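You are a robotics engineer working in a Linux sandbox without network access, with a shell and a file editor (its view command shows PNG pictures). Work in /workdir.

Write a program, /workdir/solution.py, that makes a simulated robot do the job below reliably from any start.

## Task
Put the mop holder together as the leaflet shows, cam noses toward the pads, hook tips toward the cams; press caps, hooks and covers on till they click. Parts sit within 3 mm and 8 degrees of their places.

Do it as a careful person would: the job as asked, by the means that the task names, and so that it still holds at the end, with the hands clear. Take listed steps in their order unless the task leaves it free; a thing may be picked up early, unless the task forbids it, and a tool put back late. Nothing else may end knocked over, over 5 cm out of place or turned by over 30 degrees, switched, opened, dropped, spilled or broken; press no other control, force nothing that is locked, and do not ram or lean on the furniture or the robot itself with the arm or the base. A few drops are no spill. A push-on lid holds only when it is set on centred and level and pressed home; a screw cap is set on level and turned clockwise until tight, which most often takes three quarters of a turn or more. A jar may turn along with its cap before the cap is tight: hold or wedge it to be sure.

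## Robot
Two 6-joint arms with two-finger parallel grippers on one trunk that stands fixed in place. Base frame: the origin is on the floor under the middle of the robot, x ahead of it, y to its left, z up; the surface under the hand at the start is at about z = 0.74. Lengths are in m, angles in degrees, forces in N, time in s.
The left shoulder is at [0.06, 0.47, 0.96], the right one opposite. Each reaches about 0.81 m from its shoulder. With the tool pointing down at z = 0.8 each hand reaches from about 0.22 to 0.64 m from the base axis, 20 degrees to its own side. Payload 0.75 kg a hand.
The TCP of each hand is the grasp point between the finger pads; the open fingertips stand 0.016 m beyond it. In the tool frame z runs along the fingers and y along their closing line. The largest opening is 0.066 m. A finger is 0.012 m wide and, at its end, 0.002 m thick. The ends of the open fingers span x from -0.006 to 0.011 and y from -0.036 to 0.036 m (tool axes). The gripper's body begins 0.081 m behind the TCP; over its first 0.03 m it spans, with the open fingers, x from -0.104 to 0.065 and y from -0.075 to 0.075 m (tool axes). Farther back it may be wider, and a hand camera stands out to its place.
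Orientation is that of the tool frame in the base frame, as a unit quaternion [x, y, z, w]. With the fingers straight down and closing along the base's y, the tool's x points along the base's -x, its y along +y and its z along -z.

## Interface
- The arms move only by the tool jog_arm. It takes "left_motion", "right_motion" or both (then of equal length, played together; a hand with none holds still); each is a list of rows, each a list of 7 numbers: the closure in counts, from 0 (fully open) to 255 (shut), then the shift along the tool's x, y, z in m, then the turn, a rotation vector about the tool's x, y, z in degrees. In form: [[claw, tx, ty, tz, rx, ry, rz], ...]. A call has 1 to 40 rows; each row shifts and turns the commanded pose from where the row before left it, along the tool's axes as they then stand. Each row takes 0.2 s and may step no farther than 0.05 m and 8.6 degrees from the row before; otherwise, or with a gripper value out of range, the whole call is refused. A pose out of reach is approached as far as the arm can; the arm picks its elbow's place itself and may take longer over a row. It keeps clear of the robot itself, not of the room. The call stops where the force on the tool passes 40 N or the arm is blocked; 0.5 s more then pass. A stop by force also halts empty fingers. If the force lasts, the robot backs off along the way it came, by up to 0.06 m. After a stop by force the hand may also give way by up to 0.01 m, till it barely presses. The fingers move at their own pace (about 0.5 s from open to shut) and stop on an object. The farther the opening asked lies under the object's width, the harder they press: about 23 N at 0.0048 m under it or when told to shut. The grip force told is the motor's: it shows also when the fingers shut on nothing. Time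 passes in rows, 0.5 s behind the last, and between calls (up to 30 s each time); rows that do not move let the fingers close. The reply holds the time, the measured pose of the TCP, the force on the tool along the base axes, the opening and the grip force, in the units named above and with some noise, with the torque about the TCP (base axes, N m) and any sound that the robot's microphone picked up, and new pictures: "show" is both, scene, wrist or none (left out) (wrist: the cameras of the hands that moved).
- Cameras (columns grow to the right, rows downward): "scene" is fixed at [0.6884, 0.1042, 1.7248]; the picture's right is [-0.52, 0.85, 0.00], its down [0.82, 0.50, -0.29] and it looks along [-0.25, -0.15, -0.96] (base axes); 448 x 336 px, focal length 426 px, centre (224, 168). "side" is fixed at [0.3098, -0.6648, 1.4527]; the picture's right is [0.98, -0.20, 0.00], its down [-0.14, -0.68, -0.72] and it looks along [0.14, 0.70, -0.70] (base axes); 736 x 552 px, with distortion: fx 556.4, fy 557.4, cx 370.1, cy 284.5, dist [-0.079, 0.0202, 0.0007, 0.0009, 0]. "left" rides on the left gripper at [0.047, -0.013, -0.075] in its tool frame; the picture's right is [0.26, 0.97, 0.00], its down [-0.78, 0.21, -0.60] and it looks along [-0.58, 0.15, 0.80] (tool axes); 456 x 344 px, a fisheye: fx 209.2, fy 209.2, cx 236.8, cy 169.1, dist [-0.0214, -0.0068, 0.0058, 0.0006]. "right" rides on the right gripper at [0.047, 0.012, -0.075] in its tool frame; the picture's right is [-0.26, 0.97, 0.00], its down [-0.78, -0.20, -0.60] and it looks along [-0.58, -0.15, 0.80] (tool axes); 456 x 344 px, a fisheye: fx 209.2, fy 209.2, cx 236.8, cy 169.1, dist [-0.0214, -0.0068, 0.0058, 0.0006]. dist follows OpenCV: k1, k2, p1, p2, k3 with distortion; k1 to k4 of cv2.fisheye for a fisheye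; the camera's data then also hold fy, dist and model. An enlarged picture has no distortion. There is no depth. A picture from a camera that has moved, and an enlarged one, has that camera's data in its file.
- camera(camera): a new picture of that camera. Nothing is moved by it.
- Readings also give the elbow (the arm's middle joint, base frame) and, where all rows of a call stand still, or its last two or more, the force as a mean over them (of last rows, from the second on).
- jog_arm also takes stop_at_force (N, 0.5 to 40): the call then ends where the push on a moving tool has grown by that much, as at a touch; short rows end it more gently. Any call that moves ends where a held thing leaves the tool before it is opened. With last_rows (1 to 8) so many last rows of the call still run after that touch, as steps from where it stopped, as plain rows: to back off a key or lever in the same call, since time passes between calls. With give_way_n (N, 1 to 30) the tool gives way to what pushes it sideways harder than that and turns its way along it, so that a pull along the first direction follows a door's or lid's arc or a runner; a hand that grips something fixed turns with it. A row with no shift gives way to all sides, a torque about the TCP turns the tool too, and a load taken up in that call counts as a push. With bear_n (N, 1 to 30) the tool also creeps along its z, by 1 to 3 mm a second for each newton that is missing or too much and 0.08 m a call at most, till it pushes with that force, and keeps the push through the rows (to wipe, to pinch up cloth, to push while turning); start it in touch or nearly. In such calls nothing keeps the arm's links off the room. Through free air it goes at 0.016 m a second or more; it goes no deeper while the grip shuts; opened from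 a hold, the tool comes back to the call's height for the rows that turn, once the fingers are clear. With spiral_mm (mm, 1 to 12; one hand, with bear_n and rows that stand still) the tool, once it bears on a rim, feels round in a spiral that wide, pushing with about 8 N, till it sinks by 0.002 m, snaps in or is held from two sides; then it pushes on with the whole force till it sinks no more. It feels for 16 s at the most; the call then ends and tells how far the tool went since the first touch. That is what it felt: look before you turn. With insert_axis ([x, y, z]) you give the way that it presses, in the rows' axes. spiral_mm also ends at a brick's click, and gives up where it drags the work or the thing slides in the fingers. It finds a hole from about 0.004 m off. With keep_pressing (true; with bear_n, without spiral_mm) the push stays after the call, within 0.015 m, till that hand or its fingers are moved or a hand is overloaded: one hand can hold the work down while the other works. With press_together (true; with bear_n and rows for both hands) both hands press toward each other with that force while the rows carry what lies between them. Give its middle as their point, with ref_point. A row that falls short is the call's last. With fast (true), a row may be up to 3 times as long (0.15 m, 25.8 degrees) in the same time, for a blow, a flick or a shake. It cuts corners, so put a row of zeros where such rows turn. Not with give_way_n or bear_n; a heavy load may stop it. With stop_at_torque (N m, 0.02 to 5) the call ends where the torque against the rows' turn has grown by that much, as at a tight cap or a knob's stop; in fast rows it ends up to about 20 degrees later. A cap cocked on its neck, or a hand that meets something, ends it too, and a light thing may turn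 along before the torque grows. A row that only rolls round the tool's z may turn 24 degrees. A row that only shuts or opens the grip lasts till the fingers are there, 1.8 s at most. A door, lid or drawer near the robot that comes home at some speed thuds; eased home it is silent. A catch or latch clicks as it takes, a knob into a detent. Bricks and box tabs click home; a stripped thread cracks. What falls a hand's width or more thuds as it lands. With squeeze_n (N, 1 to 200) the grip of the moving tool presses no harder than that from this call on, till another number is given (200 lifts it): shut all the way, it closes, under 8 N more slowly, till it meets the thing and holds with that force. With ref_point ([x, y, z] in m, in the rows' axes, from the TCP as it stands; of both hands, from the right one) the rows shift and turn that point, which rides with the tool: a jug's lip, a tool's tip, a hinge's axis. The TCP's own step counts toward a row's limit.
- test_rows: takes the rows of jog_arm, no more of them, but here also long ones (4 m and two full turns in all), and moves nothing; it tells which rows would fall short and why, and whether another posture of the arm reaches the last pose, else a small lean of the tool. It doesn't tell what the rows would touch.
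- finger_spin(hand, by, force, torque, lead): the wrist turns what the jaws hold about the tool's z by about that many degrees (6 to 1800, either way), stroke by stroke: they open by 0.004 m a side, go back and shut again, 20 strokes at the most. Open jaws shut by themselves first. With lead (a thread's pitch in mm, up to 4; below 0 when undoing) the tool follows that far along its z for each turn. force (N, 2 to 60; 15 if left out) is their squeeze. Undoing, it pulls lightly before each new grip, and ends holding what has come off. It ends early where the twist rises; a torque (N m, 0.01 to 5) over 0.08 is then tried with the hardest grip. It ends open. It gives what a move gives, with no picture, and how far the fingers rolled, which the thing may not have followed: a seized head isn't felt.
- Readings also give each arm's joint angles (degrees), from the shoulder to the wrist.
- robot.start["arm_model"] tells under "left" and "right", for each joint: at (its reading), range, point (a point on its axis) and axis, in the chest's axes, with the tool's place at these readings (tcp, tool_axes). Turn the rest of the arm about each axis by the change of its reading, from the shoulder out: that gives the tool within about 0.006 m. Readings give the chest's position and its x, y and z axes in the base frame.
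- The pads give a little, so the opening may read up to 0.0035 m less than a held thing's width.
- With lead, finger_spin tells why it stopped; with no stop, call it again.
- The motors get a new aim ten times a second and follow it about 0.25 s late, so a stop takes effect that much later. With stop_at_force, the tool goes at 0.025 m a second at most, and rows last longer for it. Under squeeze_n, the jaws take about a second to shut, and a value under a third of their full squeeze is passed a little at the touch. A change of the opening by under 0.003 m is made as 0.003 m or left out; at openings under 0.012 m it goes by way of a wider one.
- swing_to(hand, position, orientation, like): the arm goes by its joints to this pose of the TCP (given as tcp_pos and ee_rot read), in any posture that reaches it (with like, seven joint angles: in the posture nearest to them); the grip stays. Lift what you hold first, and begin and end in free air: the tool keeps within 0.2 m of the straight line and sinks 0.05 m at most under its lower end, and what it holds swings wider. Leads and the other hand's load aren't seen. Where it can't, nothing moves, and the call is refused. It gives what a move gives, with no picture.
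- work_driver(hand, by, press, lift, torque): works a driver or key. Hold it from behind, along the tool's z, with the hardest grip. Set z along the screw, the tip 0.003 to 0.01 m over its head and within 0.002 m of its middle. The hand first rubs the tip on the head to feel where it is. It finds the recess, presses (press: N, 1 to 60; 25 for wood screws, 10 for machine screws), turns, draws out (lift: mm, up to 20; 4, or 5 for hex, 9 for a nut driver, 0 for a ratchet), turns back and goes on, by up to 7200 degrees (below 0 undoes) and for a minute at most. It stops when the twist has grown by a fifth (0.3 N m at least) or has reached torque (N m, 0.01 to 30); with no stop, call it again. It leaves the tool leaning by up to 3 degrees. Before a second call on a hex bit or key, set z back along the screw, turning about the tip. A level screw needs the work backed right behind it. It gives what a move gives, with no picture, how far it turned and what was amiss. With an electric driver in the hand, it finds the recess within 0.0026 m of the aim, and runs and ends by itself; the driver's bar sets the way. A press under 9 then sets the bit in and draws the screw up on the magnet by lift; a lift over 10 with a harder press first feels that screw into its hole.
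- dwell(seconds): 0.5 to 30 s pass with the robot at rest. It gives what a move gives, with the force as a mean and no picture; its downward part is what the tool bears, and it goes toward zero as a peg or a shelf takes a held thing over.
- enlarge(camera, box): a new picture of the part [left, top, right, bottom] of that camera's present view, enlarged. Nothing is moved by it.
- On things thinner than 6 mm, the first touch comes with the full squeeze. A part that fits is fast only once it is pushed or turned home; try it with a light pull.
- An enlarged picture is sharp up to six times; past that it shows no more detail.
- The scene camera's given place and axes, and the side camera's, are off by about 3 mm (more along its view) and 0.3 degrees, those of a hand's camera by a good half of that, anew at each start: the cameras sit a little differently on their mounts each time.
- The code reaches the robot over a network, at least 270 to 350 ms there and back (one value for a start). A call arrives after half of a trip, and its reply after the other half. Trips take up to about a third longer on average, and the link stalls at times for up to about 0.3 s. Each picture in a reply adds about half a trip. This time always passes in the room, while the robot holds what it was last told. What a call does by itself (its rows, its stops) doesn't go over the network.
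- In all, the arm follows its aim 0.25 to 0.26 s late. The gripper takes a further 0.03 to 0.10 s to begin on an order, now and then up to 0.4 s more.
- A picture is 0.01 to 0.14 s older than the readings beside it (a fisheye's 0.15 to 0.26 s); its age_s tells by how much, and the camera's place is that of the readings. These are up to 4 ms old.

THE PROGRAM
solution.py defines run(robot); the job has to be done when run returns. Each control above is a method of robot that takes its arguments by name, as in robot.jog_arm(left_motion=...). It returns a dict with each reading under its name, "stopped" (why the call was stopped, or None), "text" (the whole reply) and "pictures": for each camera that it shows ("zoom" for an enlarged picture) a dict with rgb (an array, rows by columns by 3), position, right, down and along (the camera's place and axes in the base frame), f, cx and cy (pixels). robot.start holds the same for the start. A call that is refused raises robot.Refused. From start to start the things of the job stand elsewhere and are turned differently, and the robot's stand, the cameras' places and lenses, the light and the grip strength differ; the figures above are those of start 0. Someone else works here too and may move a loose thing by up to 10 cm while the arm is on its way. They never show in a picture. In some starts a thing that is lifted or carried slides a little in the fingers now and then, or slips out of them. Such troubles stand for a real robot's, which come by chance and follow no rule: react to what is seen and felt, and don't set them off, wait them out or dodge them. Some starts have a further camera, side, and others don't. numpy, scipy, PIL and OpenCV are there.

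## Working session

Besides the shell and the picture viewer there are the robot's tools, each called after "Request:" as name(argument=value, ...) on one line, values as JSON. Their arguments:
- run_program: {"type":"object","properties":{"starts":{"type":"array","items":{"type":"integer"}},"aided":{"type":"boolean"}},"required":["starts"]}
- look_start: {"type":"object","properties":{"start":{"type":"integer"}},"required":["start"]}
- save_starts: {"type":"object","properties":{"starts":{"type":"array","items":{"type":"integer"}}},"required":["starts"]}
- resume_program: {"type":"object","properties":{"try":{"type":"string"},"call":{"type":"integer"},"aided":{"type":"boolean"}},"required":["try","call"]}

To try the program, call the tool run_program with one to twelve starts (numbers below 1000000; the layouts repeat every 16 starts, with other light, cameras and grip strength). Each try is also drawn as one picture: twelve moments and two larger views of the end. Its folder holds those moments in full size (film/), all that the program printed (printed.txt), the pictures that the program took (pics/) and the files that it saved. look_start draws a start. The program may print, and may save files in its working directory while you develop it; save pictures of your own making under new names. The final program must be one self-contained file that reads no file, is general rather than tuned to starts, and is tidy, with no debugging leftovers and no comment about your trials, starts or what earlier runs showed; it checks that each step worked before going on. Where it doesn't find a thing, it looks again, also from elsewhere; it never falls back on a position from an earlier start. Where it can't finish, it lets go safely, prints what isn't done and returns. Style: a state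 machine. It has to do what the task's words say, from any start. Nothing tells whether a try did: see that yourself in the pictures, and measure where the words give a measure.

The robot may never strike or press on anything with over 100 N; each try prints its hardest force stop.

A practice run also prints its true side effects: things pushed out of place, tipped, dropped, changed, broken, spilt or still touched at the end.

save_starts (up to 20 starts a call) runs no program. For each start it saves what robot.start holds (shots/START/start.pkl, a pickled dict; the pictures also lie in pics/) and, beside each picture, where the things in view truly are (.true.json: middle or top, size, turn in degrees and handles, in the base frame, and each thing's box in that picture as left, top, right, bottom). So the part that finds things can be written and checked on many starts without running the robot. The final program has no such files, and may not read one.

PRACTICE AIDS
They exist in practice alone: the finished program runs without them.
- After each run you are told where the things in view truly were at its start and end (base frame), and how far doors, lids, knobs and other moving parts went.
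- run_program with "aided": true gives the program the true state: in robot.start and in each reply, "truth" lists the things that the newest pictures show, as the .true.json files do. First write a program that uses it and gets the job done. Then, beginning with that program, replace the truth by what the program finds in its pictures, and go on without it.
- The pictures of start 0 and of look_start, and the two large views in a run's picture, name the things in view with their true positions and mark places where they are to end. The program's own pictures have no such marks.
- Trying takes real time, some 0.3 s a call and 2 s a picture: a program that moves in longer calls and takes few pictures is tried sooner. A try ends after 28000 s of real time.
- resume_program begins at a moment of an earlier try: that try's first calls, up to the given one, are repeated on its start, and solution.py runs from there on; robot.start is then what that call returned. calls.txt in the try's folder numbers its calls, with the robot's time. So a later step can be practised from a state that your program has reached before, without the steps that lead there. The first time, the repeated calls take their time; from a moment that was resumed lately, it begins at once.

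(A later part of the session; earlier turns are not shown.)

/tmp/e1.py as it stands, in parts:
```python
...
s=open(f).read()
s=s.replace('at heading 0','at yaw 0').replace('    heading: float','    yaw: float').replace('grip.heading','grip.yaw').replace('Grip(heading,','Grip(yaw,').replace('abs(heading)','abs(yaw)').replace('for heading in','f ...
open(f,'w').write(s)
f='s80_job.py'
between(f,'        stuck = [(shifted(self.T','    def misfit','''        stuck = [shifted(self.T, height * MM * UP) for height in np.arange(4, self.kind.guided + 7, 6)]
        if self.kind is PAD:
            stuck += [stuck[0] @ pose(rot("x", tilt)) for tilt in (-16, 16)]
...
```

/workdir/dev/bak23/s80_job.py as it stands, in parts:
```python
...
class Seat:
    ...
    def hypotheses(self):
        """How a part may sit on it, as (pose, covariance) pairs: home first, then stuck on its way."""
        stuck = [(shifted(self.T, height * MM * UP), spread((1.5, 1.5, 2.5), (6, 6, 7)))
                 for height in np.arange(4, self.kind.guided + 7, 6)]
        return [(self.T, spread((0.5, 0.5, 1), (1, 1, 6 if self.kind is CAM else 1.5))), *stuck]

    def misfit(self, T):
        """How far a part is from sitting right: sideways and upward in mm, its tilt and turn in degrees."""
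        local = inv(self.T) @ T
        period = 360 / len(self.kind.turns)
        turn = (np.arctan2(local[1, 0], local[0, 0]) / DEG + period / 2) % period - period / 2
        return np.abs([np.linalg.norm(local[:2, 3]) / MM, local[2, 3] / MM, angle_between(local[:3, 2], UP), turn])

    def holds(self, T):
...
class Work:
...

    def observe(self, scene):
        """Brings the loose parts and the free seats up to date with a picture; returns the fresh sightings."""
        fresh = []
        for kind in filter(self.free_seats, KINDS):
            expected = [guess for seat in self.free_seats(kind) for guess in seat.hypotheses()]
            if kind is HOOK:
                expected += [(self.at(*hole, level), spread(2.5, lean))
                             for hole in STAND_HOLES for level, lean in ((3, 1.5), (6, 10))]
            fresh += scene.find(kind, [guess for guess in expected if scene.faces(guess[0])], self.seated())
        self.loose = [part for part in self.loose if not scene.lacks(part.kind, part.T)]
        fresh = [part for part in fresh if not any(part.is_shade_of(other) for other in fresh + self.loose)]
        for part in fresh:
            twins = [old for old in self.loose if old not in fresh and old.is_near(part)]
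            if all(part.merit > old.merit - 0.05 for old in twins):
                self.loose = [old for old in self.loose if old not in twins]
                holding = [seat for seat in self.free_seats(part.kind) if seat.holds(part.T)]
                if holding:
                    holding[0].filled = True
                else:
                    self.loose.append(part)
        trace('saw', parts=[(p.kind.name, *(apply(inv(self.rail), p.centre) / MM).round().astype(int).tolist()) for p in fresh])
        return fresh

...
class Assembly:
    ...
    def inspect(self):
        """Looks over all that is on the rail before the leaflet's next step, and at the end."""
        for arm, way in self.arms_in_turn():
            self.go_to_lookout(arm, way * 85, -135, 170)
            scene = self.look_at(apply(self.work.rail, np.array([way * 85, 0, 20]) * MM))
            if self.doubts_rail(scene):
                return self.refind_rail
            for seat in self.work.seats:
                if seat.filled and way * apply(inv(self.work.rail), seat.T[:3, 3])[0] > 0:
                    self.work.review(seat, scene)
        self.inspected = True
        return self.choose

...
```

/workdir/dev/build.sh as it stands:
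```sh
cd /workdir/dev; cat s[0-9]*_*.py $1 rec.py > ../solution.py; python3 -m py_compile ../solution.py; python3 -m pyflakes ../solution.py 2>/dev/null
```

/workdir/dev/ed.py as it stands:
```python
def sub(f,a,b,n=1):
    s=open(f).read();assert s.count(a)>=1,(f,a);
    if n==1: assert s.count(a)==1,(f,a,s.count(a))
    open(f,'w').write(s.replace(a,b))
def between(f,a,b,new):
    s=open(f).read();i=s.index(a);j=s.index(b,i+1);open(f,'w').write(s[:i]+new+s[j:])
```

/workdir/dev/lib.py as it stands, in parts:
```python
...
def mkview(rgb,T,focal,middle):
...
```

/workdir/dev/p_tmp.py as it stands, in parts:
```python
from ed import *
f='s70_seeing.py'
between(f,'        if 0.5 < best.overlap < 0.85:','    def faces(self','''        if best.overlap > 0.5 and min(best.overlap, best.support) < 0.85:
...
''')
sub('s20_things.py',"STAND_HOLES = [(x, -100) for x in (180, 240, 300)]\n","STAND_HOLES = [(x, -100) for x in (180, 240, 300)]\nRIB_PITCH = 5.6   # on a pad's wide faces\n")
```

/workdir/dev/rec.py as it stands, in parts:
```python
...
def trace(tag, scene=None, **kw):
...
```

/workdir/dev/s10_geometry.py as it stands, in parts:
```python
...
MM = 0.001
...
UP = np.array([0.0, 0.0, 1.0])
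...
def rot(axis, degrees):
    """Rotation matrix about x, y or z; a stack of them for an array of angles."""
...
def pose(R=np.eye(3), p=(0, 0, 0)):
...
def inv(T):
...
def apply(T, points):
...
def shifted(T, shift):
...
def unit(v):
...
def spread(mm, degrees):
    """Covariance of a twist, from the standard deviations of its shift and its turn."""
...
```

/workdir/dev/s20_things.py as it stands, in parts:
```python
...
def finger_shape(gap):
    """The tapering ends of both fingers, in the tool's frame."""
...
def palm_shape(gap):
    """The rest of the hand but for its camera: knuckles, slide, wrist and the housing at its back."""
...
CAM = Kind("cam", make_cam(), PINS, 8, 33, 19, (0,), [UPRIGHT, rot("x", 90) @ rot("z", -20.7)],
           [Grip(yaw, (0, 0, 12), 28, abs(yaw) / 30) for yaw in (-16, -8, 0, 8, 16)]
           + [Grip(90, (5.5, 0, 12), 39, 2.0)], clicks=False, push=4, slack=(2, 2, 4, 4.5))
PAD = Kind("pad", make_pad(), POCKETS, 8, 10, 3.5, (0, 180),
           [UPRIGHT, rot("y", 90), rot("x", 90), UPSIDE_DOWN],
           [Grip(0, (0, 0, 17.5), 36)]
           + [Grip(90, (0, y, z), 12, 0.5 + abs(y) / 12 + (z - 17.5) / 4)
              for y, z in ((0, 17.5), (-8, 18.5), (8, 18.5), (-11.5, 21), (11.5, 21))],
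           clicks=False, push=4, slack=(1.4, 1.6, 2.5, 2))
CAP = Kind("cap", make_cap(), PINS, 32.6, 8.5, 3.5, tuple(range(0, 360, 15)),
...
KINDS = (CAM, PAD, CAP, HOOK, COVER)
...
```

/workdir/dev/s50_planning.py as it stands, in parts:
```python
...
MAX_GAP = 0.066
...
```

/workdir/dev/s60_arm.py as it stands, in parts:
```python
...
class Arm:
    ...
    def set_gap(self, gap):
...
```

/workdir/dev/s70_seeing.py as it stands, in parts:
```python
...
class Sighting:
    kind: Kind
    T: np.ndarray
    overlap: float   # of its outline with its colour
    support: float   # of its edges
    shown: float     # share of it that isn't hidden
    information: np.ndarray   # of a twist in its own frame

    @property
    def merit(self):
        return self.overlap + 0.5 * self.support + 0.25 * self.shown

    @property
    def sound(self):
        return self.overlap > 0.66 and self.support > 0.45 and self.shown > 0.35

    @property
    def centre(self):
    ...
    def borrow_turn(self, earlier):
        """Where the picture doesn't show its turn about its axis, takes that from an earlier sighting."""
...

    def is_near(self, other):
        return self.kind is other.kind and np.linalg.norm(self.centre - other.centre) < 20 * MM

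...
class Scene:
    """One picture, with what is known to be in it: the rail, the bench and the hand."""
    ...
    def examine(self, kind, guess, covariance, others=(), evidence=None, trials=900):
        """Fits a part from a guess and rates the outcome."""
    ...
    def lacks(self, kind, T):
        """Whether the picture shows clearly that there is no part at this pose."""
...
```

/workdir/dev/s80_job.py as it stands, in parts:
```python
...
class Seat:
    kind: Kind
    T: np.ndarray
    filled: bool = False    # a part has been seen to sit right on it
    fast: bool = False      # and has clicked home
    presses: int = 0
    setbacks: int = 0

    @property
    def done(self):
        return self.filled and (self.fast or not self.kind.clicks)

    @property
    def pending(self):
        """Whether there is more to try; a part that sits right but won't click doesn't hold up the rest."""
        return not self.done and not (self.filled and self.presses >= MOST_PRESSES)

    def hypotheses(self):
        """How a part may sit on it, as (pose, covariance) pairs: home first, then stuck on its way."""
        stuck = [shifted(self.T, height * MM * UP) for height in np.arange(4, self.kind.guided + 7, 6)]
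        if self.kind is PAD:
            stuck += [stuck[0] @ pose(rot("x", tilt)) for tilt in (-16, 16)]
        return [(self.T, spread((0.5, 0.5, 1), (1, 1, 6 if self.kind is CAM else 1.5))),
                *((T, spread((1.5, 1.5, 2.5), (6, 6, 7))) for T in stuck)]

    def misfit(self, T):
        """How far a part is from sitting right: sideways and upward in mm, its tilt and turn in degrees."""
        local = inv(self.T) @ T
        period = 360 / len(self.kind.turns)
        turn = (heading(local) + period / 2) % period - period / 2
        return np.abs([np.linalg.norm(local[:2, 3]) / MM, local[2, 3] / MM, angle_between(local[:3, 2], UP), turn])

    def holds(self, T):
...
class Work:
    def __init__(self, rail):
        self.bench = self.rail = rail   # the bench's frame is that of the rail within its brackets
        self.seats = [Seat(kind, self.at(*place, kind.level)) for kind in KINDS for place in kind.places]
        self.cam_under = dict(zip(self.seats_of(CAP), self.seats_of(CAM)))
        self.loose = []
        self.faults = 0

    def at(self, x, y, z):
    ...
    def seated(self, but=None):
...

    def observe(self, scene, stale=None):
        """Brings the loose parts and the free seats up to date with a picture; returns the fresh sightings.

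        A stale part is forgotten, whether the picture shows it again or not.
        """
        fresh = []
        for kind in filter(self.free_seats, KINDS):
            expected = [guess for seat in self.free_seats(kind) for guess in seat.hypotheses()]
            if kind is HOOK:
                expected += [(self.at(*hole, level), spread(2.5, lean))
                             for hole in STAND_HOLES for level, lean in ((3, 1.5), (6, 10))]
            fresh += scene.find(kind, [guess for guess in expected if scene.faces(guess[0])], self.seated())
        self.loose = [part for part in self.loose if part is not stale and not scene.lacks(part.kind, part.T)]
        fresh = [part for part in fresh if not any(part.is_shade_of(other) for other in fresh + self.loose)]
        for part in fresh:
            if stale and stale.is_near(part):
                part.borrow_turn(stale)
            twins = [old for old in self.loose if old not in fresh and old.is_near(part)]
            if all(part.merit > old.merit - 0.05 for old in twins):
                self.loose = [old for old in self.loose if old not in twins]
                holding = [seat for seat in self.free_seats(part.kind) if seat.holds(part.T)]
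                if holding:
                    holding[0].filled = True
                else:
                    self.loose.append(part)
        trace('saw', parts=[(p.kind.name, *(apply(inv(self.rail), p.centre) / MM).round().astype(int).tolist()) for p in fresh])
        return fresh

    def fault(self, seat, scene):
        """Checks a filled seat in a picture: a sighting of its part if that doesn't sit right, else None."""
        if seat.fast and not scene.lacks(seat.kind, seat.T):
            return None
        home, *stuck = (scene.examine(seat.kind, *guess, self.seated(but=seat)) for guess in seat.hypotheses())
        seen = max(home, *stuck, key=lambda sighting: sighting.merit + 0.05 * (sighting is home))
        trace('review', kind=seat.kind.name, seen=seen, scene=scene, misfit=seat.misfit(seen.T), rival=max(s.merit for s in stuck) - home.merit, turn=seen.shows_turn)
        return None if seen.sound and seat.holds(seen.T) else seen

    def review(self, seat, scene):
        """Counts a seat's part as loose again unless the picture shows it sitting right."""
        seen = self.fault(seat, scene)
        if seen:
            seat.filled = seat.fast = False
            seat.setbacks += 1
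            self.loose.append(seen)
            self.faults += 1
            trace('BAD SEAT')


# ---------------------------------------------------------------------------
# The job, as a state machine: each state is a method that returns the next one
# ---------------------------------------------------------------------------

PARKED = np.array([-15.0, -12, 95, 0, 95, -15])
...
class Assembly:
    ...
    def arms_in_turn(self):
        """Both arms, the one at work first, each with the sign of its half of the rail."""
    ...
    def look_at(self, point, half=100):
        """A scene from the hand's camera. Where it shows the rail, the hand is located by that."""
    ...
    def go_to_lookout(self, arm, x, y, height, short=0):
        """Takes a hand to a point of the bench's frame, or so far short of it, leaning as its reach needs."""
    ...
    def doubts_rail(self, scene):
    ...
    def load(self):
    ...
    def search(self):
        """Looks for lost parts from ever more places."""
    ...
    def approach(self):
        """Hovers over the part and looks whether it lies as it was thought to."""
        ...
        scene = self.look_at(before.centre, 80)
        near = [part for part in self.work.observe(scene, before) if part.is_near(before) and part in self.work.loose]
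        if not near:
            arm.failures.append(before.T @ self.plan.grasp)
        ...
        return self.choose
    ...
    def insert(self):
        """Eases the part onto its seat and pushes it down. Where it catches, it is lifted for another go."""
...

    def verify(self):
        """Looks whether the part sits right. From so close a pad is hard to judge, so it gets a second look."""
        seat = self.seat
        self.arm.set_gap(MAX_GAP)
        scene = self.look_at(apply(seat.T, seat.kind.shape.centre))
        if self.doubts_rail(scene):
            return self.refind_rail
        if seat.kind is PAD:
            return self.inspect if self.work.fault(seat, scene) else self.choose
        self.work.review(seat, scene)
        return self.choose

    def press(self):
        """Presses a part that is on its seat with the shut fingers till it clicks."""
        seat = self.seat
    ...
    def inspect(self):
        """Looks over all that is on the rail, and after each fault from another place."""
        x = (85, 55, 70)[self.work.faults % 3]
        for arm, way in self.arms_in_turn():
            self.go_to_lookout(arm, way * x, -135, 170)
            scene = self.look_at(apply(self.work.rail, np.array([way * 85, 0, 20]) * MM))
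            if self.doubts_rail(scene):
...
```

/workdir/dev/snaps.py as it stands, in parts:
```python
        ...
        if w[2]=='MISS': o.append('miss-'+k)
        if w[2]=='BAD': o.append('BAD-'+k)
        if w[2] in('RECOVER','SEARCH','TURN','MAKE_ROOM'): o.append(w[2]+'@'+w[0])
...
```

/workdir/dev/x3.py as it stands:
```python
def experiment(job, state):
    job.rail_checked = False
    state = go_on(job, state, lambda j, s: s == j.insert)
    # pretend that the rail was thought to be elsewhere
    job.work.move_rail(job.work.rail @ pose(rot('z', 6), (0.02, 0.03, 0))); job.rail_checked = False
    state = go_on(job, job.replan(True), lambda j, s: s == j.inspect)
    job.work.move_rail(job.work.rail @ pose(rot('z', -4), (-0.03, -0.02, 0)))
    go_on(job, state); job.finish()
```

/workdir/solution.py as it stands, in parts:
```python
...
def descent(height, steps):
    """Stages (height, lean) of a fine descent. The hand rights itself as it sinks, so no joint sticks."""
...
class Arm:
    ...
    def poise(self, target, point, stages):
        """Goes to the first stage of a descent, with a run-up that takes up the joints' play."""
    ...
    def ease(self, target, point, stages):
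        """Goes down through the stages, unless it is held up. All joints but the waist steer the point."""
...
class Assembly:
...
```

```bash
cd /workdir/dev && export OMP_NUM_THREADS=1 && time python3 b6.py | cut -c1-600 && cat > b8.py <<'EOF'
from lib import *
from multiprocessing import Pool
K={k.name:k for k in KINDS};D=pickle.load(open('/tmp/seatlooks.pkl','rb'));D=[d for i,d in enumerate(D) if d['what']!='inspect' or i%3==0 or d['run'][:3]=='024' and i%3==1]
def one(d):
    cv2.setNumThreads(1);v=mkview(d['rgb'],d['T'],d['focal'],d['middle']);sc=Scene(v,d['rail'],d['rail'],[(finger_shape(d['gap']),d['hand']),(palm_shape(d['gap']),d['hand'])],True)
    seat=Seat(PAD,d['S']);H=seat.hypotheses()[:-2]+[(shifted(seat.T,4.3*MM*UP)@pose(rot('x',t)),spread((0.7,1,1),(3,2,2))) for t in(-16,16)]
    S=[sc.examine(PAD,*g,[(K[n].shape,T) for n,T in d['seated']]) for g in H]
    return [[*seat.misfit(s.T),s.overlap,s.support,s.shown,s.merit,apply(inv(seat.T)@s.T,PAD.shape.points)[:,2].min()/MM,abs(unit(apply(inv(seat.T),v.T[:3,3]))[0])] for s in S]
R=np.array(Pool(2).map(one,D));pickle.dump((R,[{k:d[k] for k in('run','call','what','up','tilt')} for d in D]),open('/tmp/b8.pkl','wb'))
EOF
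time python3 b8.py
```

```text
588 [('1_start73', 396, 'approach', 10, 0), ('1_start73', 413, 'approach', 10, 0), ('3_start82', 349, 'verify', 4, 18), ('3_start82', 352, 'approach', 4, 18), ('3_start82', 454, 'verify', 5, 19), ('3_start82', 457, 'approach', 5, 19), ('3_start82', 460, 'approach', 5, 19), ('3_start84', 362, 'verify', 4, 15), ('3_start84', 365, 'approach', 4, 15)]
real	0m44.475s
user	0m42.046s
sys	0m2.227s

real	0m47.135s
user	1m31.829s
sys	0m0.487s
```

```bash
cd /workdir/dev && cat > b9.py <<'EOF'
import pickle,numpy as np
np.set_printoptions(precision=2,suppress=True,linewidth=200)
R,D=pickle.load(open('/tmp/b8.pkl','rb'));bad=np.array([d['up']>1.5 or d['tilt']>3 for d in D])
ok=(R[:,1:,8]>-1.5)&np.any(R[:,1:,:4]>(2.5,3,5,5),2)
mar=np.where(ok,R[:,1:,7],0).max(1)-R[:,0,7];bi=1+np.where(ok,R[:,1:,7],0).argmax(1)
for w in('verify','approach','inspect'):
    m=np.array([d['what']==w for d in D])&~bad&(R[:,0,6]>.35);print(w,m.sum());print(np.percentile(np.c_[R[m,0,:7],mar[m]],(0,50,95,99,100),axis=0))
for i in np.flatnonzero(bad|(mar>0.04)): print(D[i]['run'][2:],D[i]['call'],D[i]['what'][:3],'BAD' if bad[i] else '',R[i,0,[0,1,2,3,4,5,6,9]],'%.2f'%mar[i],bi[i],R[i,bi[i],[0,1,2,3,4,5,8]])
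EOF
python3 b9.py
```

```text
verify 124
[[ 0.08  0.    0.05  0.    0.76  0.6   0.72 -1.66]
 [ 0.42  0.52  0.44  0.19  0.87  0.92  0.91 -0.04]
 [ 1.07  1.49  1.82  0.67  0.98  0.99  0.99  0.06]
 [ 1.16  2.    2.16  1.3   0.99  0.99  0.99  0.09]
 [ 1.2   2.07  2.19  1.69  0.99  1.    1.    0.17]]
approach 35
[[ 0.04  0.    0.17  0.01  0.79  0.73  0.81 -1.65]
 [ 0.51  0.43  0.64  0.21  0.85  0.93  0.95 -0.05]
 [ 0.84  1.36  2.58  0.86  0.98  0.98  0.99  0.02]
 [ 0.99  1.43  2.81  0.95  0.99  0.99  1.    0.05]
 [ 1.02  1.43  2.82  0.99  0.99  0.99  1.    0.05]]
inspect 191
[[ 0.01  0.    0.01  0.    0.69  0.75  0.83 -0.12]
 [ 0.15  0.14  0.38  0.19  0.8   0.92  0.88 -0.04]
 [ 0.29  0.37  0.9   0.72  0.88  0.98  0.91  0.01]
 [ 0.33  0.45  1.05  0.99  0.89  1.    0.92  0.02]
 [ 0.4   0.49  1.19  1.06  0.9   1.    0.92  0.03]]
0_start57 219 ver  [0.53 2.07 1.36 0.09 0.86 0.86 0.99 0.11] 0.05 1 [0.95 3.97 1.12 0.04 0.87 0.94 4.12]
0_start62 297 ver  [0.18 1.13 0.7  0.13 0.8  0.83 0.99 0.07] 0.04 2 [2.34 4.25 4.28 0.57 0.78 0.96 3.3 ]
1_start66 466 ver  [0.25 0.31 0.26 1.32 0.94 0.76 0.99 0.06] 0.06 3 [3.06 4.83 8.6  0.29 0.92 0.93 2.59]
1_start73 396 app BAD [1.27 3.35 1.97 0.24 0.73 0.3  0.98 0.52] 0.43 1 [ 4.75 12.68 11.11  3.38  0.87  0.87 11.09]
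1_start73 413 app BAD [0.83 1.12 1.54 0.59 0.71 0.34 0.96 0.39] 0.38 2 [ 5.23 10.9  10.77  0.04  0.88  0.75  9.95]
3_start104 237 ver  [0.27 0.04 1.61 0.13 0.95 0.85 0.99 0.06] 0.06 4 [1.19 5.97 9.17 0.09 0.96 0.95 3.58]
3_start82 349 ver BAD [0.61 1.57 1.76 1.07 0.79 0.71 0.97 0.07] 0.20 2 [1.6  6.76 8.24 0.22 0.87 0.94 4.62]
3_start82 352 app BAD [1.56 3.41 4.1  0.03 0.88 0.85 0.98 0.01] 0.04 1 [1.77 4.43 8.33 0.86 0.88 0.93 2.3 ]
3_start82 454 ver BAD [0.32 0.82 0.85 0.58 0.83 0.57 0.97 0.05] 0.24 2 [2.71 9.77 7.59 0.2  0.87 0.96 7.82]
3_start82 457 app BAD [0.76 0.58 2.89 0.98 0.84 0.79 0.97 0.1 ] 0.04 1 [1.11 4.48 8.17 0.5  0.85 0.85 2.36]
3_start82 460 app BAD [0.64 0.93 2.3  0.62 0.78 0.8  0.99 0.07] 0.04 1 [ 1.37  4.93 10.26  1.03  0.8   0.84  2.23]
3_start82 552 ver  [0.49 0.33 1.95 0.21 0.87 0.87 0.99 0.06] 0.06 4 [ 1.61  6.53 10.21  0.07  0.87  0.98  3.84]
3_start84 362 ver BAD [0.42 2.84 0.89 2.45 0.81 0.66 0.96 0.07] 0.09 4 [ 0.59  5.75 12.76  1.19  0.81  0.87  2.39]
3_start84 365 app BAD [0.2  2.87 1.51 3.18 0.8  0.78 0.95 0.09] 0.14 1 [ 1.02  5.59 13.26  0.66  0.84  0.97  2.  ]
3_start88 422 ver  [0.76 0.45 0.98 0.53 0.91 0.84 0.72 0.78] 0.07 1 [ 2.9   0.17  6.62  0.89  0.91  0.99 -0.47]
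4_start130 385 ver  [0.91 0.61 1.18 0.14 0.88 0.97 0.9  0.37] 0.04 1 [1.84 1.58 5.33 0.18 0.91 0.94 1.24]
4_start131 802 ver  [0.16 0.7  0.2  0.38 0.98 0.69 0.99 0.08] 0.04 2 [1.45 3.53 3.42 0.12 0.94 0.85 2.82]
4_start131 815 app  [0.62 0.25 2.78 0.43 0.79 0.84 1.   0.07] 0.05 1 [ 2.16  1.27  5.36  0.48  0.81  0.89 -0.01]
4_start131 835 ins  [0.19 0.05 0.07 0.23 0.63 0.89 0.29 0.15] 0.06 2 [2.61 3.45 6.47 2.15 0.69 0.88 1.85]
4_start131 847 app  [0.22 0.4  0.35 0.34 0.96 0.76 0.98 0.06] 0.05 4 [3.13 5.5  6.46 0.31 0.95 0.9  3.93]
4_start132 409 ver  [0.29 0.72 0.38 0.62 0.95 0.8  0.99 0.05] 0.07 2 [1.57 4.87 3.71 0.36 0.94 0.98 4.18]
4_start137 295 ver  [0.44 1.21 0.54 0.35 0.87 0.84 0.99 0.05] 0.07 3 [1.26 5.61 8.46 0.32 0.88 0.97 3.42]
4_start138 306 ver  [0.3  0.04 0.71 0.99 0.95 0.6  0.99 0.07] 0.17 3 [3.29 3.29 8.15 0.16 0.95 0.94 1.2 ]
4_start141 288 ver  [0.18 1.53 0.67 0.04 0.87 0.79 1.   0.08] 0.10 2 [1.83 2.16 5.5  0.84 0.88 0.97 0.86]
```

```bash
cd /workdir/runs && cat 02[34]*/trace.txt | awk '/^ *[0-9]+ +[0-9]+s [A-Z]/{st=$3} /review/{print st, $0}' | python3 -c "
import sys,re,numpy as np,collections
np.set_printoptions(precision=2,suppress=True,linewidth=200)
D=collections.defaultdict(list)
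for l in sys.stdin:
    m=re.search(r'^(\w+) .*kind=(\w+) o(\S+) s(\S+) v(\S+) misfit=\[(.*?)\] rival=(\S+)',l)
    D[m[1],m[2]].append([float(m[3]),float(m[4]),float(m[5]),*map(float,m[6].split()),float(m[7]),'turn=False' in l])
for k,v in D.items():
    v=np.array(v);print(k,len(v),'blind',v[:,8].sum());print(' ',np.percentile(v[:,:3],(0,2,50),axis=0).T.round(2).tolist());print(' ',np.percentile(v[:,3:8],(50,90,97),axis=0).T.round(2).tolist())
"
```

```text
('VERIFY', 'cam') 81 blind 0.0
  [[0.84, 0.92, 0.97], [0.88, 0.94, 0.99], [0.36, 0.76, 0.9]]
  [[0.6, 1.1, 1.2], [0.4, 0.8, 1.06], [0.2, 0.6, 0.86], [1.0, 2.0, 3.5], [0.0, 0.0, 0.01]]
('VERIFY', 'pad') 78 blind 0.0
  [[0.76, 0.77, 0.88], [0.79, 0.8, 0.94], [0.72, 0.77, 0.92]]
  [[0.45, 1.4, 1.87], [0.65, 1.53, 5.23], [0.5, 4.22, 5.67], [0.2, 0.73, 1.07], [0.01, 0.07, 0.13]]
('INSPECT', 'cam') 279 blind 1.0
  [[0.0, 0.73, 0.86], [0.0, 0.88, 0.98], [0.43, 0.46, 0.75]]
  [[0.2, 0.4, 0.5], [0.2, 0.5, 0.6], [0.3, 0.5, 0.67], [0.9, 2.4, 4.13], [0.0, 0.02, 0.03]]
('INSPECT', 'pad') 277 blind 4.0
  [[0.0, 0.68, 0.79], [0.0, 0.8, 0.92], [0.0, 0.17, 0.89]]
  [[0.1, 0.3, 1.17], [0.2, 0.4, 1.12], [0.3, 0.7, 2.4], [0.2, 0.6, 0.87], [0.0, 0.03, 0.05]]
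('VERIFY', 'cover') 23 blind 0.0
  [[0.96, 0.96, 0.98], [0.96, 0.96, 0.99], [0.98, 0.98, 0.99]]
  [[0.4, 0.5, 0.83], [1.9, 2.54, 2.8], [0.9, 1.58, 1.67], [0.2, 0.88, 1.17], [0.0, 0.01, 0.01]]
('VERIFY', 'cap') 1 blind 0.0
  [[0.89, 0.89, 0.89], [0.97, 0.97, 0.97], [0.99, 0.99, 0.99]]
  [[0.4, 0.4, 0.4], [0.9, 0.9, 0.9], [0.2, 0.2, 0.2], [0.0, 0.0, 0.0], [-0.02, -0.02, -0.02]]
```

```bash
cd /workdir/dev && cat > /tmp/e2.py <<'EOF'
import sys; sys.path.insert(0,'/workdir/dev')
from ed import *
f='s70_seeing.py'
between(f,'''    @property
    def shows_turn''','    def is_near(','')
f='s80_job.py'
between(f,'        stuck = [shifted(self.T','    def misfit','''        stuck = [(shifted(self.T, height * MM * UP), spread((1.5, 1.5, 2.5), (6, 6, 7)))
                 for height in np.arange(4, self.kind.guided + 7, 6)]
        if self.kind is PAD:
            stuck += [(stuck[0][0] @ pose(rot("x", tilt)), spread((0.7, 1, 1), (3, 2, 2))) for tilt in (-16, 16)]
        return [(self.T, spread((0.5, 0.5, 1), (1, 1, 6 if self.kind is CAM else 1.5))), *stuck]

    def admits(self, T):
        """Whether a part could be at this pose without sinking into the seat."""
        return apply(inv(self.T) @ T, self.kind.shape.points)[:, 2].min() > -1.5 * MM

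''')
sub(f,'''    setbacks: int = 0

''','''    setbacks: int = 0
    askew: Sighting = None  # its part, where that was last seen not to sit right

''')
sub(f,'''    def observe(self, scene, stale=None):
        """Brings the loose parts and the free seats up to date with a picture; returns the fresh sightings.

        A stale part is forgotten, whether the picture shows it again or not.
        """''','''    def observe(self, scene):
        """Brings the loose parts and the free seats up to date with a picture; returns the fresh sightings."""''')
sub(f,'''            if stale and stale.is_near(part):
                part.borrow_turn(stale)
''','')
sub(f,'part is not stale and ','')
between(f,'    def fault(self, seat, scene):','\n\n# -----','''    def review(self, seat, scene):
        """Checks a filled seat in a picture. A part that doesn't sit right counts as loose again."""
        if seat.fast and not scene.lacks(seat.kind, seat.T):
            return
        home, *stuck = (scene.examine(seat.kind, *guess, self.seated(but=seat)) for guess in seat.hypotheses())
        rivals = [sighting for sighting in stuck if seat.admits(sighting.T) and sighting.merit > home.merit + 0.06]
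        seen = max(rivals, key=lambda sighting: sighting.merit, default=home)
        trace('review', kind=seat.kind.name, seen=seen, scene=scene, misfit=seat.misfit(seen.T), rival=max(s.merit for s in stuck) - home.merit)
        if not (seen.sound and seat.holds(seen.T)):
            seat.filled = seat.fast = False
            seat.setbacks += 1
            seat.askew = seen if seen.sound and scene.located else None
            self.loose.append(seen)
            trace('BAD SEAT', kind=seat.kind.name)
''')
sub(f,'''        self.faults = 0
''','')
sub(f,'''        near = [part for part in self.work.observe(scene, before) if part.is_near(before) and part in self.work.loose]
''','''        if before is self.seat.askew and not scene.lacks(before.kind, before.T):
            self.seat.askew = None
            return self.grasp
        self.work.loose.remove(before)
        near = [part for part in self.work.observe(scene) if part.is_near(before) and part in self.work.loose]
''')
between(f,'    def verify(self):','    def press(self)','''    def verify(self):
        """Looks whether the part sits right; at a pad from aside, since its edge doesn't show a tilt."""
        seat, (arm, way) = self.seat, self.arms_in_turn()[0]
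        if seat.kind is PAD:
            self.go_to_lookout(arm, apply(inv(self.work.bench), seat.T[:3, 3])[0] / MM + way * 100, -10, 110)
        else:
            arm.set_gap(MAX_GAP)
        scene = self.look_at(apply(seat.T, seat.kind.shape.centre))
        if self.doubts_rail(scene):
            return self.refind_rail
        self.work.review(seat, scene)
        return self.choose

''')
sub(f,'''        """Looks over all that is on the rail, and after each fault from another place."""
        x = (85, 55, 70)[self.work.faults % 3]
        for arm, way in self.arms_in_turn():
            self.go_to_lookout(arm, way * x, -135, 170)
''','''        """Looks over all that is on the rail before the leaflet's next step, and at the end."""
        for arm, way in self.arms_in_turn():
            self.go_to_lookout(arm, way * 85, -135, 170)
''')
sub('s20_things.py','slack=(1.4, 1.6, 2.5, 2))','slack=(1.8, 2, 4, 3))')
sub('snaps.py',"o.append('BAD-'+k)","o.append('BAD-'+w[-1][5:])")
EOF
python3 /tmp/e2.py && sh build.sh && cat x3.py res.py | head -70
```

```text
(no output)
```

```bash
cd /workdir/dev && cat > faults.py <<'EOF'

# ---- development only: lets a part go beside its seat now and then ----
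_FAULT = dict(n=0, rng=np.random.default_rng())
def _insert_badly(self, _insert=Assembly.insert):
    kind, rng = self.part.kind, _FAULT['rng']
    if rng.random() > (0.55 if kind is PAD else 0.2) or _FAULT['n'] >= 5 or self.seat.setbacks > 1: return _insert(self)
    _FAULT['n'] += 1; arm, goal = self.arm, self.plan.goal
    aside = np.array([0, rng.choice([-1, 1]) * rng.uniform(2.5, 4), 0]) * MM
    trace('DROP fault', kind=kind.name)
    if kind is CAM:
        self.plan.goal = goal @ pose(rot('z', rng.choice([-1, 1]) * rng.uniform(7, 20))); return _insert(self)
    at = goal @ pose(p=(kind.entry + 0.5) * MM * UP + aside); stages = descent(12 * MM, 4)
    arm.poise(at @ inv(self.held), self.held[:3, 3], stages); arm.ease(at @ inv(self.held), self.held[:3, 3], stages)
    return self.release
_insert_badly.__name__ = 'insert'
Assembly.insert = _insert_badly
EOF
sh build.sh faults.py; ls -la ../solution.py; grep -c _insert_badly ../solution.py
```

```text
-rw-r--r-- 1 agent agent 108208 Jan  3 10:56 ../solution.py
3
```

Request:
run_program(starts=[146,148,152,156,147,150], aided=true)

```text
start 146: the program ran to its end; ended at 1550 s after 1005 calls; force stops 0; side effects: none; picture: runs/025_start146/film.png
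truly, at the start (base frame, m): grip cam middle [0.494, 0.343, 0.761], turned 153.0 degrees; grip pad middle [0.64, -0.01, 0.763], turned 28.0 degrees; grip cam middle [0.506, 0.184, 0.761], turned -55.0 degrees; grip pad middle [0.381, -0.259, 0.763], turned 55.0 degrees; grip cam middle [0.669, 0.243, 0.761], turned 121.0 degrees; grip pad middle [0.551, -0.29, 0.763], turned 95.0 degrees; cam cap middle [0.592, 0.21, 0.756], turned -29.0 degrees; cam cap middle [0.608, 0.357, 0.756], turned 41.0 degrees; cam cap middle [0.441, 0.305, 0.756], turned -122.0 degrees; tool hook middle [0.47, -0.235, 0.782], turned -90.0 degrees; tool hook middle [0.47, -0.295, 0.782], turned -90.0 degrees; tool hook middle [0.47, -0.355, 0.782], turned -90.0 degrees; screw cover middle [0.689, 0.18, 0.756], turned 78.0 degrees; screw cover middle [0.439, -0.126, 0.756], turned 119.0 degrees; mop holder work board middle [0.535, -0.055, 0.751], turned -90.0 degrees; holder rail middle [0.565, -0.055, 0.769], turned -90.0 degrees
truly, at the end (base frame, m): grip cam middle [0.58, -0.142, 0.769], turned -89.0 degrees; grip pad middle [0.578, -0.089, 0.771], turned -90.0 degrees; grip cam middle [0.581, -0.041, 0.769], turned -88.0 degrees; grip pad middle [0.578, -0.189, 0.771], turned 90.0 degrees; grip cam middle [0.581, 0.058, 0.769], turned -93.0 degrees; grip pad middle [0.579, 0.011, 0.771], turned 90.0 degrees; cam cap middle [0.581, 0.064, 0.789], turned -27.0 degrees; cam cap middle [0.58, -0.136, 0.789], turned -126.0 degrees; cam cap middle [0.581, -0.036, 0.789], turned -159.0 degrees; tool hook middle [0.54, 0.064, 0.785], turned -88.0 degrees; tool hook middle [0.54, -0.036, 0.785], turned -90.0 degrees; tool hook middle [0.539, -0.136, 0.785], turned -91.0 degrees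; screw cover middle [0.564, -0.223, 0.765], turned 90.0 degrees; screw cover middle [0.565, 0.111, 0.765], turned 89.0 degrees; glass spray bottle middle [0.386, 0.655, 0.816], turned -78.0 degrees; folded blue t-shirt middle [0.48, -0.61, 0.771], turned -89.0 degrees

start 148: the program ran to its end; ended at 1327 s after 875 calls; force stops 0; side effects: none; picture: runs/025_start148/film.png
truly, at the start (base frame, m): grip cam middle [0.599, 0.213, 0.761], turned -171.0 degrees; grip pad middle [0.534, -0.356, 0.763], turned -126.0 degrees; grip cam middle [0.519, 0.333, 0.761], turned -101.0 degrees; grip pad middle [0.421, -0.372, 0.763], turned 167.0 degrees; grip cam middle [0.451, 0.289, 0.761], turned 34.0 degrees; grip pad middle [0.462, -0.16, 0.763], turned -173.0 degrees; cam cap middle [0.675, 0.272, 0.756], turned -2.0 degrees; cam cap middle [0.658, 0.32, 0.756], turned -176.0 degrees; cam cap middle [0.643, 0.171, 0.756], turned -101.0 degrees; tool hook middle [0.47, -0.235, 0.782], turned -90.0 degrees; tool hook middle [0.47, -0.295, 0.782], turned -90.0 degrees; tool hook middle [0.47, -0.355, 0.782], turned -90.0 degrees; screw cover middle [0.358, 0.043, 0.756], turned 126.0 degrees; screw cover middle [0.455, -0.111, 0.756], turned 95.0 degrees; glass spray bottle middle [0.386, 0.655, 0.816], turned -78.0 degrees; pink sponge middle [0.382, 0.76, 0.77], turned -94.0 degrees
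truly, at the end (base frame, m): grip cam middle [0.581, 0.059, 0.769], turned -90.0 degrees; grip pad middle [0.58, -0.088, 0.771], turned 90.0 degrees; grip cam middle [0.582, -0.141, 0.769], turned -89.0 degrees; grip pad middle [0.58, -0.188, 0.771], turned 89.0 degrees; grip cam middle [0.582, -0.041, 0.769], turned -89.0 degrees; grip pad middle [0.58, 0.012, 0.771], turned -90.0 degrees; cam cap middle [0.582, -0.035, 0.789], turned -55.0 degrees; cam cap middle [0.582, -0.135, 0.789], turned 110.0 degrees; cam cap middle [0.598, -0.064, 0.764], turned -165.0 degrees; tool hook middle [0.47, -0.235, 0.782], turned -90.0 degrees; tool hook middle [0.47, -0.295, 0.782], turned -90.0 degrees; tool hook middle [0.47, -0.355, 0.782], turned -90.0 degrees; screw cover middle [0.357, 0.043, 0.756], turned 126.0 degrees; screw cover middle [0.455, -0.111, 0.756], turned 95.0 degrees; glass spray bottle middle [0.386, 0.655, 0.816], turned -78.0 degrees; folded blue t-shirt middle [0.48, -0.609, 0.771], turned -89.0 degrees
Not done: the cap at [0.585, 0.065] isn't in place.
Not done: the hook at [0.539, 0.065] isn't in place.
Not done: the hook at [0.539, -0.035] isn't in place.
Not done: the hook at [0.539, -0.135] isn't in place.
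Not done: the cover at [0.569, 0.112] isn't in place.
Not done: the cover at [0.569, -0.222] isn't in place.

start 152: the program ran to its end; ended at 653 s after 384 calls; force stops 2, the hardest at 40 N; side effects: none; picture: runs/025_start152/film.png
truly, at the start (base frame, m): grip cam middle [0.519, 0.303, 0.761], turned 48.0 degrees; grip pad middle [0.588, -0.079, 0.763], turned 28.0 degrees; grip cam middle [0.64, 0.25, 0.761], turned 30.0 degrees; grip pad middle [0.29, -0.235, 0.751], turned 137.0 degrees; grip cam middle [0.591, 0.182, 0.761], turned -51.0 degrees; grip pad middle [0.348, -0.347, 0.763], turned 43.0 degrees; cam cap middle [0.627, 0.326, 0.756], turned 83.0 degrees; cam cap middle [0.529, 0.225, 0.756], turned -21.0 degrees; cam cap middle [0.333, 0.038, 0.756], turned -97.0 degrees; tool hook middle [0.42, -0.235, 0.782], turned -90.0 degrees; tool hook middle [0.42, -0.295, 0.782], turned -90.0 degrees; tool hook middle [0.42, -0.355, 0.782], turned -90.0 degrees; screw cover middle [0.479, 0.179, 0.756], turned -71.0 degrees; screw cover middle [0.331, -0.096, 0.756], turned 155.0 degrees; yellow duster middle [0.485, 0.478, 0.756], its own corners [[0.551, 0.534, 0.741], [0.608, 0.465, 0.741], [0.362, 0.396, 0.741], [0.435, 0.575, 0.741]], 37% lying open; mop holder work board middle [0.485, -0.055, 0.751], turned -90.0 degrees
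truly, at the end (base frame, m): grip cam middle [0.529, -0.033, 0.772], turned -92.0 degrees; grip pad middle [0.585, -0.076, 0.763], turned 29.0 degrees; grip cam middle [0.529, 0.067, 0.774], turned -88.0 degrees; grip pad middle [0.288, -0.236, 0.75], turned -180.0 degrees; grip cam middle [0.528, -0.133, 0.771], turned -90.0 degrees; grip pad middle [0.532, 0.02, 0.781], turned 89.0 degrees; cam cap middle [0.623, 0.329, 0.756], turned 83.0 degrees; cam cap middle [0.525, 0.227, 0.756], turned -20.0 degrees; cam cap middle [0.33, 0.04, 0.756], turned -96.0 degrees; tool hook middle [0.418, -0.233, 0.782], turned -90.0 degrees; tool hook middle [0.418, -0.293, 0.782], turned -90.0 degrees; tool hook middle [0.419, -0.353, 0.782], turned -90.0 degrees; screw cover middle [0.476, 0.181, 0.756], turned -71.0 degrees; screw cover middle [0.328, -0.094, 0.756], turned 155.0 degrees; glass spray bottle middle [0.336, 0.655, 0.816], turned -78.0 degrees; folded blue t-shirt middle [0.43, -0.61, 0.771], turned -89.0 degrees
Not done: the pad at [0.526, 0.026] isn't in place.
Not done: the pad at [0.528, -0.074] isn't in place.
Not done: the pad at [0.53, -0.174] isn't in place.
Not done: the cap at [0.527, 0.078] isn't in place.
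Not done: the cap at [0.529, -0.022] isn't in place.
Not done: the cap at [0.531, -0.122] isn't in place.
Not done: the hook at [0.481, 0.078] isn't in place.
Not done: the hook at [0.483, -0.022] isn't in place.
Not done: the hook at [0.485, -0.122] isn't in place.
Not done: the cover at [0.51, 0.125] isn't in place.
Not done: the cover at [0.516, -0.208] isn't in place.

start 156: the program ran to its end; ended at 1346 s after 876 calls; force stops 0; side effects: none; picture: runs/025_start156/film.png
truly, at the start (base frame, m): grip cam middle [0.563, 0.237, 0.761], turned 75.0 degrees; grip pad middle [0.408, -0.518, 0.763], turned -110.0 degrees; grip cam middle [0.44, 0.22, 0.761], turned 152.0 degrees; grip pad middle [0.546, -0.265, 0.763], turned -23.0 degrees; grip cam middle [0.541, 0.151, 0.761], turned -21.0 degrees; grip pad middle [0.421, -0.394, 0.763], turned 68.0 degrees; cam cap middle [0.35, 0.287, 0.756], turned 144.0 degrees; cam cap middle [0.417, 0.16, 0.756], turned -45.0 degrees; cam cap middle [0.27, 0.092, 0.756], turned 129.0 degrees; tool hook middle [0.37, -0.285, 0.782], turned -90.0 degrees; tool hook middle [0.37, -0.345, 0.782], turned -90.0 degrees; tool hook middle [0.37, -0.405, 0.782], turned -90.0 degrees; screw cover middle [0.314, 0.214, 0.756], turned 58.0 degrees; screw cover middle [0.578, -0.052, 0.756], turned -15.0 degrees; yellow duster middle [0.435, 0.428, 0.756], its own corners [[0.501, 0.484, 0.741], [0.558, 0.415, 0.741], [0.312, 0.346, 0.741], [0.385, 0.525, 0.741]], 37% lying open; mop holder work board middle [0.435, -0.105, 0.751], turned -90.0 degrees
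truly, at the end (base frame, m): grip cam middle [0.481, 0.009, 0.769], turned -90.0 degrees; grip pad middle [0.478, -0.239, 0.771], turned -90.0 degrees; grip cam middle [0.48, -0.091, 0.769], turned -91.0 degrees; grip pad middle [0.479, -0.039, 0.771], turned -90.0 degrees; grip cam middle [0.481, -0.191, 0.769], turned -90.0 degrees; grip pad middle [0.479, -0.139, 0.771], turned 89.0 degrees; cam cap middle [0.481, 0.014, 0.789], turned -4.0 degrees; cam cap middle [0.48, -0.186, 0.789], turned -91.0 degrees; cam cap middle [0.481, -0.086, 0.789], turned -123.0 degrees; tool hook middle [0.44, 0.014, 0.785], turned -90.0 degrees; tool hook middle [0.44, -0.086, 0.785], turned -90.0 degrees; tool hook middle [0.439, -0.186, 0.785], turned -91.0 degrees; screw cover middle [0.465, 0.061, 0.765], turned 90.0 degrees; screw cover middle [0.464, -0.273, 0.765], turned -89.0 degrees; glass spray bottle middle [0.286, 0.605, 0.816], turned -78.0 degrees; folded blue t-shirt middle [0.38, -0.66, 0.771], turned -89.0 degrees

start 147: the program ran to its end; ended at 1405 s after 893 calls; force stops 0; side effects: none; picture: runs/025_start147/film.png
truly, at the start (base frame, m): grip cam middle [0.543, 0.337, 0.761], turned 152.0 degrees; grip pad middle [0.595, -0.009, 0.763], turned 72.0 degrees; grip cam middle [0.621, 0.419, 0.761], turned -23.0 degrees; grip pad middle [0.374, -0.041, 0.763], turned -161.0 degrees; grip cam middle [0.629, 0.355, 0.761], turned -140.0 degrees; grip pad middle [0.617, -0.214, 0.763], turned 21.0 degrees; cam cap middle [0.485, 0.432, 0.756], turned 77.0 degrees; cam cap middle [0.48, 0.336, 0.756], turned -85.0 degrees; cam cap middle [0.375, 0.472, 0.756], turned -89.0 degrees; tool hook middle [0.42, -0.085, 0.782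], turned -90.0 degrees; tool hook middle [0.42, -0.145, 0.782], turned -90.0 degrees; tool hook middle [0.42, -0.205, 0.782], turned -90.0 degrees; screw cover middle [0.329, 0.185, 0.756], turned 46.0 degrees; screw cover middle [0.319, -0.003, 0.756], turned 15.0 degrees; mop holder work board middle [0.485, 0.095, 0.751], turned -90.0 degrees; holder rail middle [0.515, 0.095, 0.769], turned -90.0 degrees
truly, at the end (base frame, m): grip cam middle [0.53, 0.11, 0.769], turned -91.0 degrees; grip pad middle [0.528, 0.163, 0.771], turned 90.0 degrees; grip cam middle [0.53, 0.01, 0.769], turned -92.0 degrees; grip pad middle [0.528, 0.062, 0.771], turned -90.0 degrees; grip cam middle [0.53, 0.21, 0.769], turned -89.0 degrees; grip pad middle [0.528, -0.037, 0.771], turned 90.0 degrees; cam cap middle [0.53, 0.115, 0.789], turned 45.0 degrees; cam cap middle [0.53, 0.015, 0.789], turned -70.0 degrees; cam cap middle [0.53, 0.215, 0.789], turned -46.0 degrees; tool hook middle [0.489, 0.116, 0.785], turned -89.0 degrees; tool hook middle [0.489, 0.215, 0.785], turned -90.0 degrees; tool hook middle [0.489, 0.015, 0.785], turned -90.0 degrees; screw cover middle [0.514, 0.262, 0.765], turned 90.0 degrees; screw cover middle [0.514, -0.072, 0.765], turned -89.0 degrees; folded blue t-shirt middle [0.43, -0.46, 0.771], turned -89.0 degrees; security tag middle [0.345, -0.608, 0.751], turned -65.0 degrees

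start 150: the program ran to its end; ended at 1113 s after 715 calls; force stops 0; side effects: none; picture: runs/025_start150/film.png
truly, at the start (base frame, m): grip cam middle [0.496, 0.382, 0.761], turned 70.0 degrees; grip pad middle [0.372, -0.049, 0.763], turned 157.0 degrees; grip cam middle [0.593, 0.346, 0.761], turned 112.0 degrees; grip pad middle [0.344, -0.143, 0.763], turned -179.0 degrees; grip cam middle [0.615, 0.447, 0.761], turned -170.0 degrees; grip pad middle [0.595, -0.166, 0.763], turned 82.0 degrees; cam cap middle [0.57, 0.291, 0.756], turned 36.0 degrees; cam cap middle [0.47, 0.445, 0.756], turned -83.0 degrees; cam cap middle [0.613, 0.213, 0.756], turned 92.0 degrees; tool hook middle [0.42, -0.135, 0.782], turned -90.0 degrees; tool hook middle [0.42, -0.195, 0.782], turned -90.0 degrees; tool hook middle [0.42, -0.255, 0.782], turned -90.0 degrees; screw cover middle [0.386, 0.25, 0.756], turned 77.0 degrees; screw cover middle [0.319, 0.065, 0.756], turned 12.0 degrees; mop holder work board middle [0.485, 0.045, 0.751], turned -90.0 degrees; holder rail middle [0.515, 0.045, 0.769], turned -90.0 degrees
truly, at the end (base frame, m): grip cam middle [0.54, -0.04, 0.772], turned -96.0 degrees; grip pad middle [0.543, 0.013, 0.775], turned 84.0 degrees; grip cam middle [0.549, 0.06, 0.773], turned -96.0 degrees; grip pad middle [0.552, 0.112, 0.776], turned -95.0 degrees; grip cam middle [0.538, 0.144, 0.781], turned -92.0 degrees; grip pad middle [0.534, -0.087, 0.774], turned 84.0 degrees; cam cap middle [0.57, 0.291, 0.756], turned 36.0 degrees; cam cap middle [0.47, 0.445, 0.756], turned -83.0 degrees; cam cap middle [0.613, 0.213, 0.756], turned 92.0 degrees; tool hook middle [0.42, -0.135, 0.782], turned -90.0 degrees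; tool hook middle [0.42, -0.195, 0.782], turned -90.0 degrees; tool hook middle [0.42, -0.255, 0.782], turned -90.0 degrees; screw cover middle [0.386, 0.25, 0.756], turned 76.0 degrees; screw cover middle [0.319, 0.065, 0.756], turned 12.0 degrees; folded blue t-shirt middle [0.43, -0.51, 0.771], turned -89.0 degrees; folded blue t-shirt middle [0.44, -0.506, 0.75], turned -91.0 degrees
Not done: the cam at [0.532, 0.173] isn't in place.
Not done: the cam at [0.533, 0.073] isn't in place.
Not done: the pad at [0.53, 0.12] isn't in place.
Not done: the cap at [0.532, 0.173] isn't in place.
Not done: the cap at [0.533, 0.073] isn't in place.
Not done: the cap at [0.533, -0.027] isn't in place.
Not done: the hook at [0.486, 0.173] isn't in place.
Not done: the hook at [0.487, 0.073] isn't in place.
Not done: the hook at [0.487, -0.027] isn't in place.
Not done: the cover at [0.516, 0.22] isn't in place.
Not done: the cover at [0.517, -0.114] isn't in place.
```

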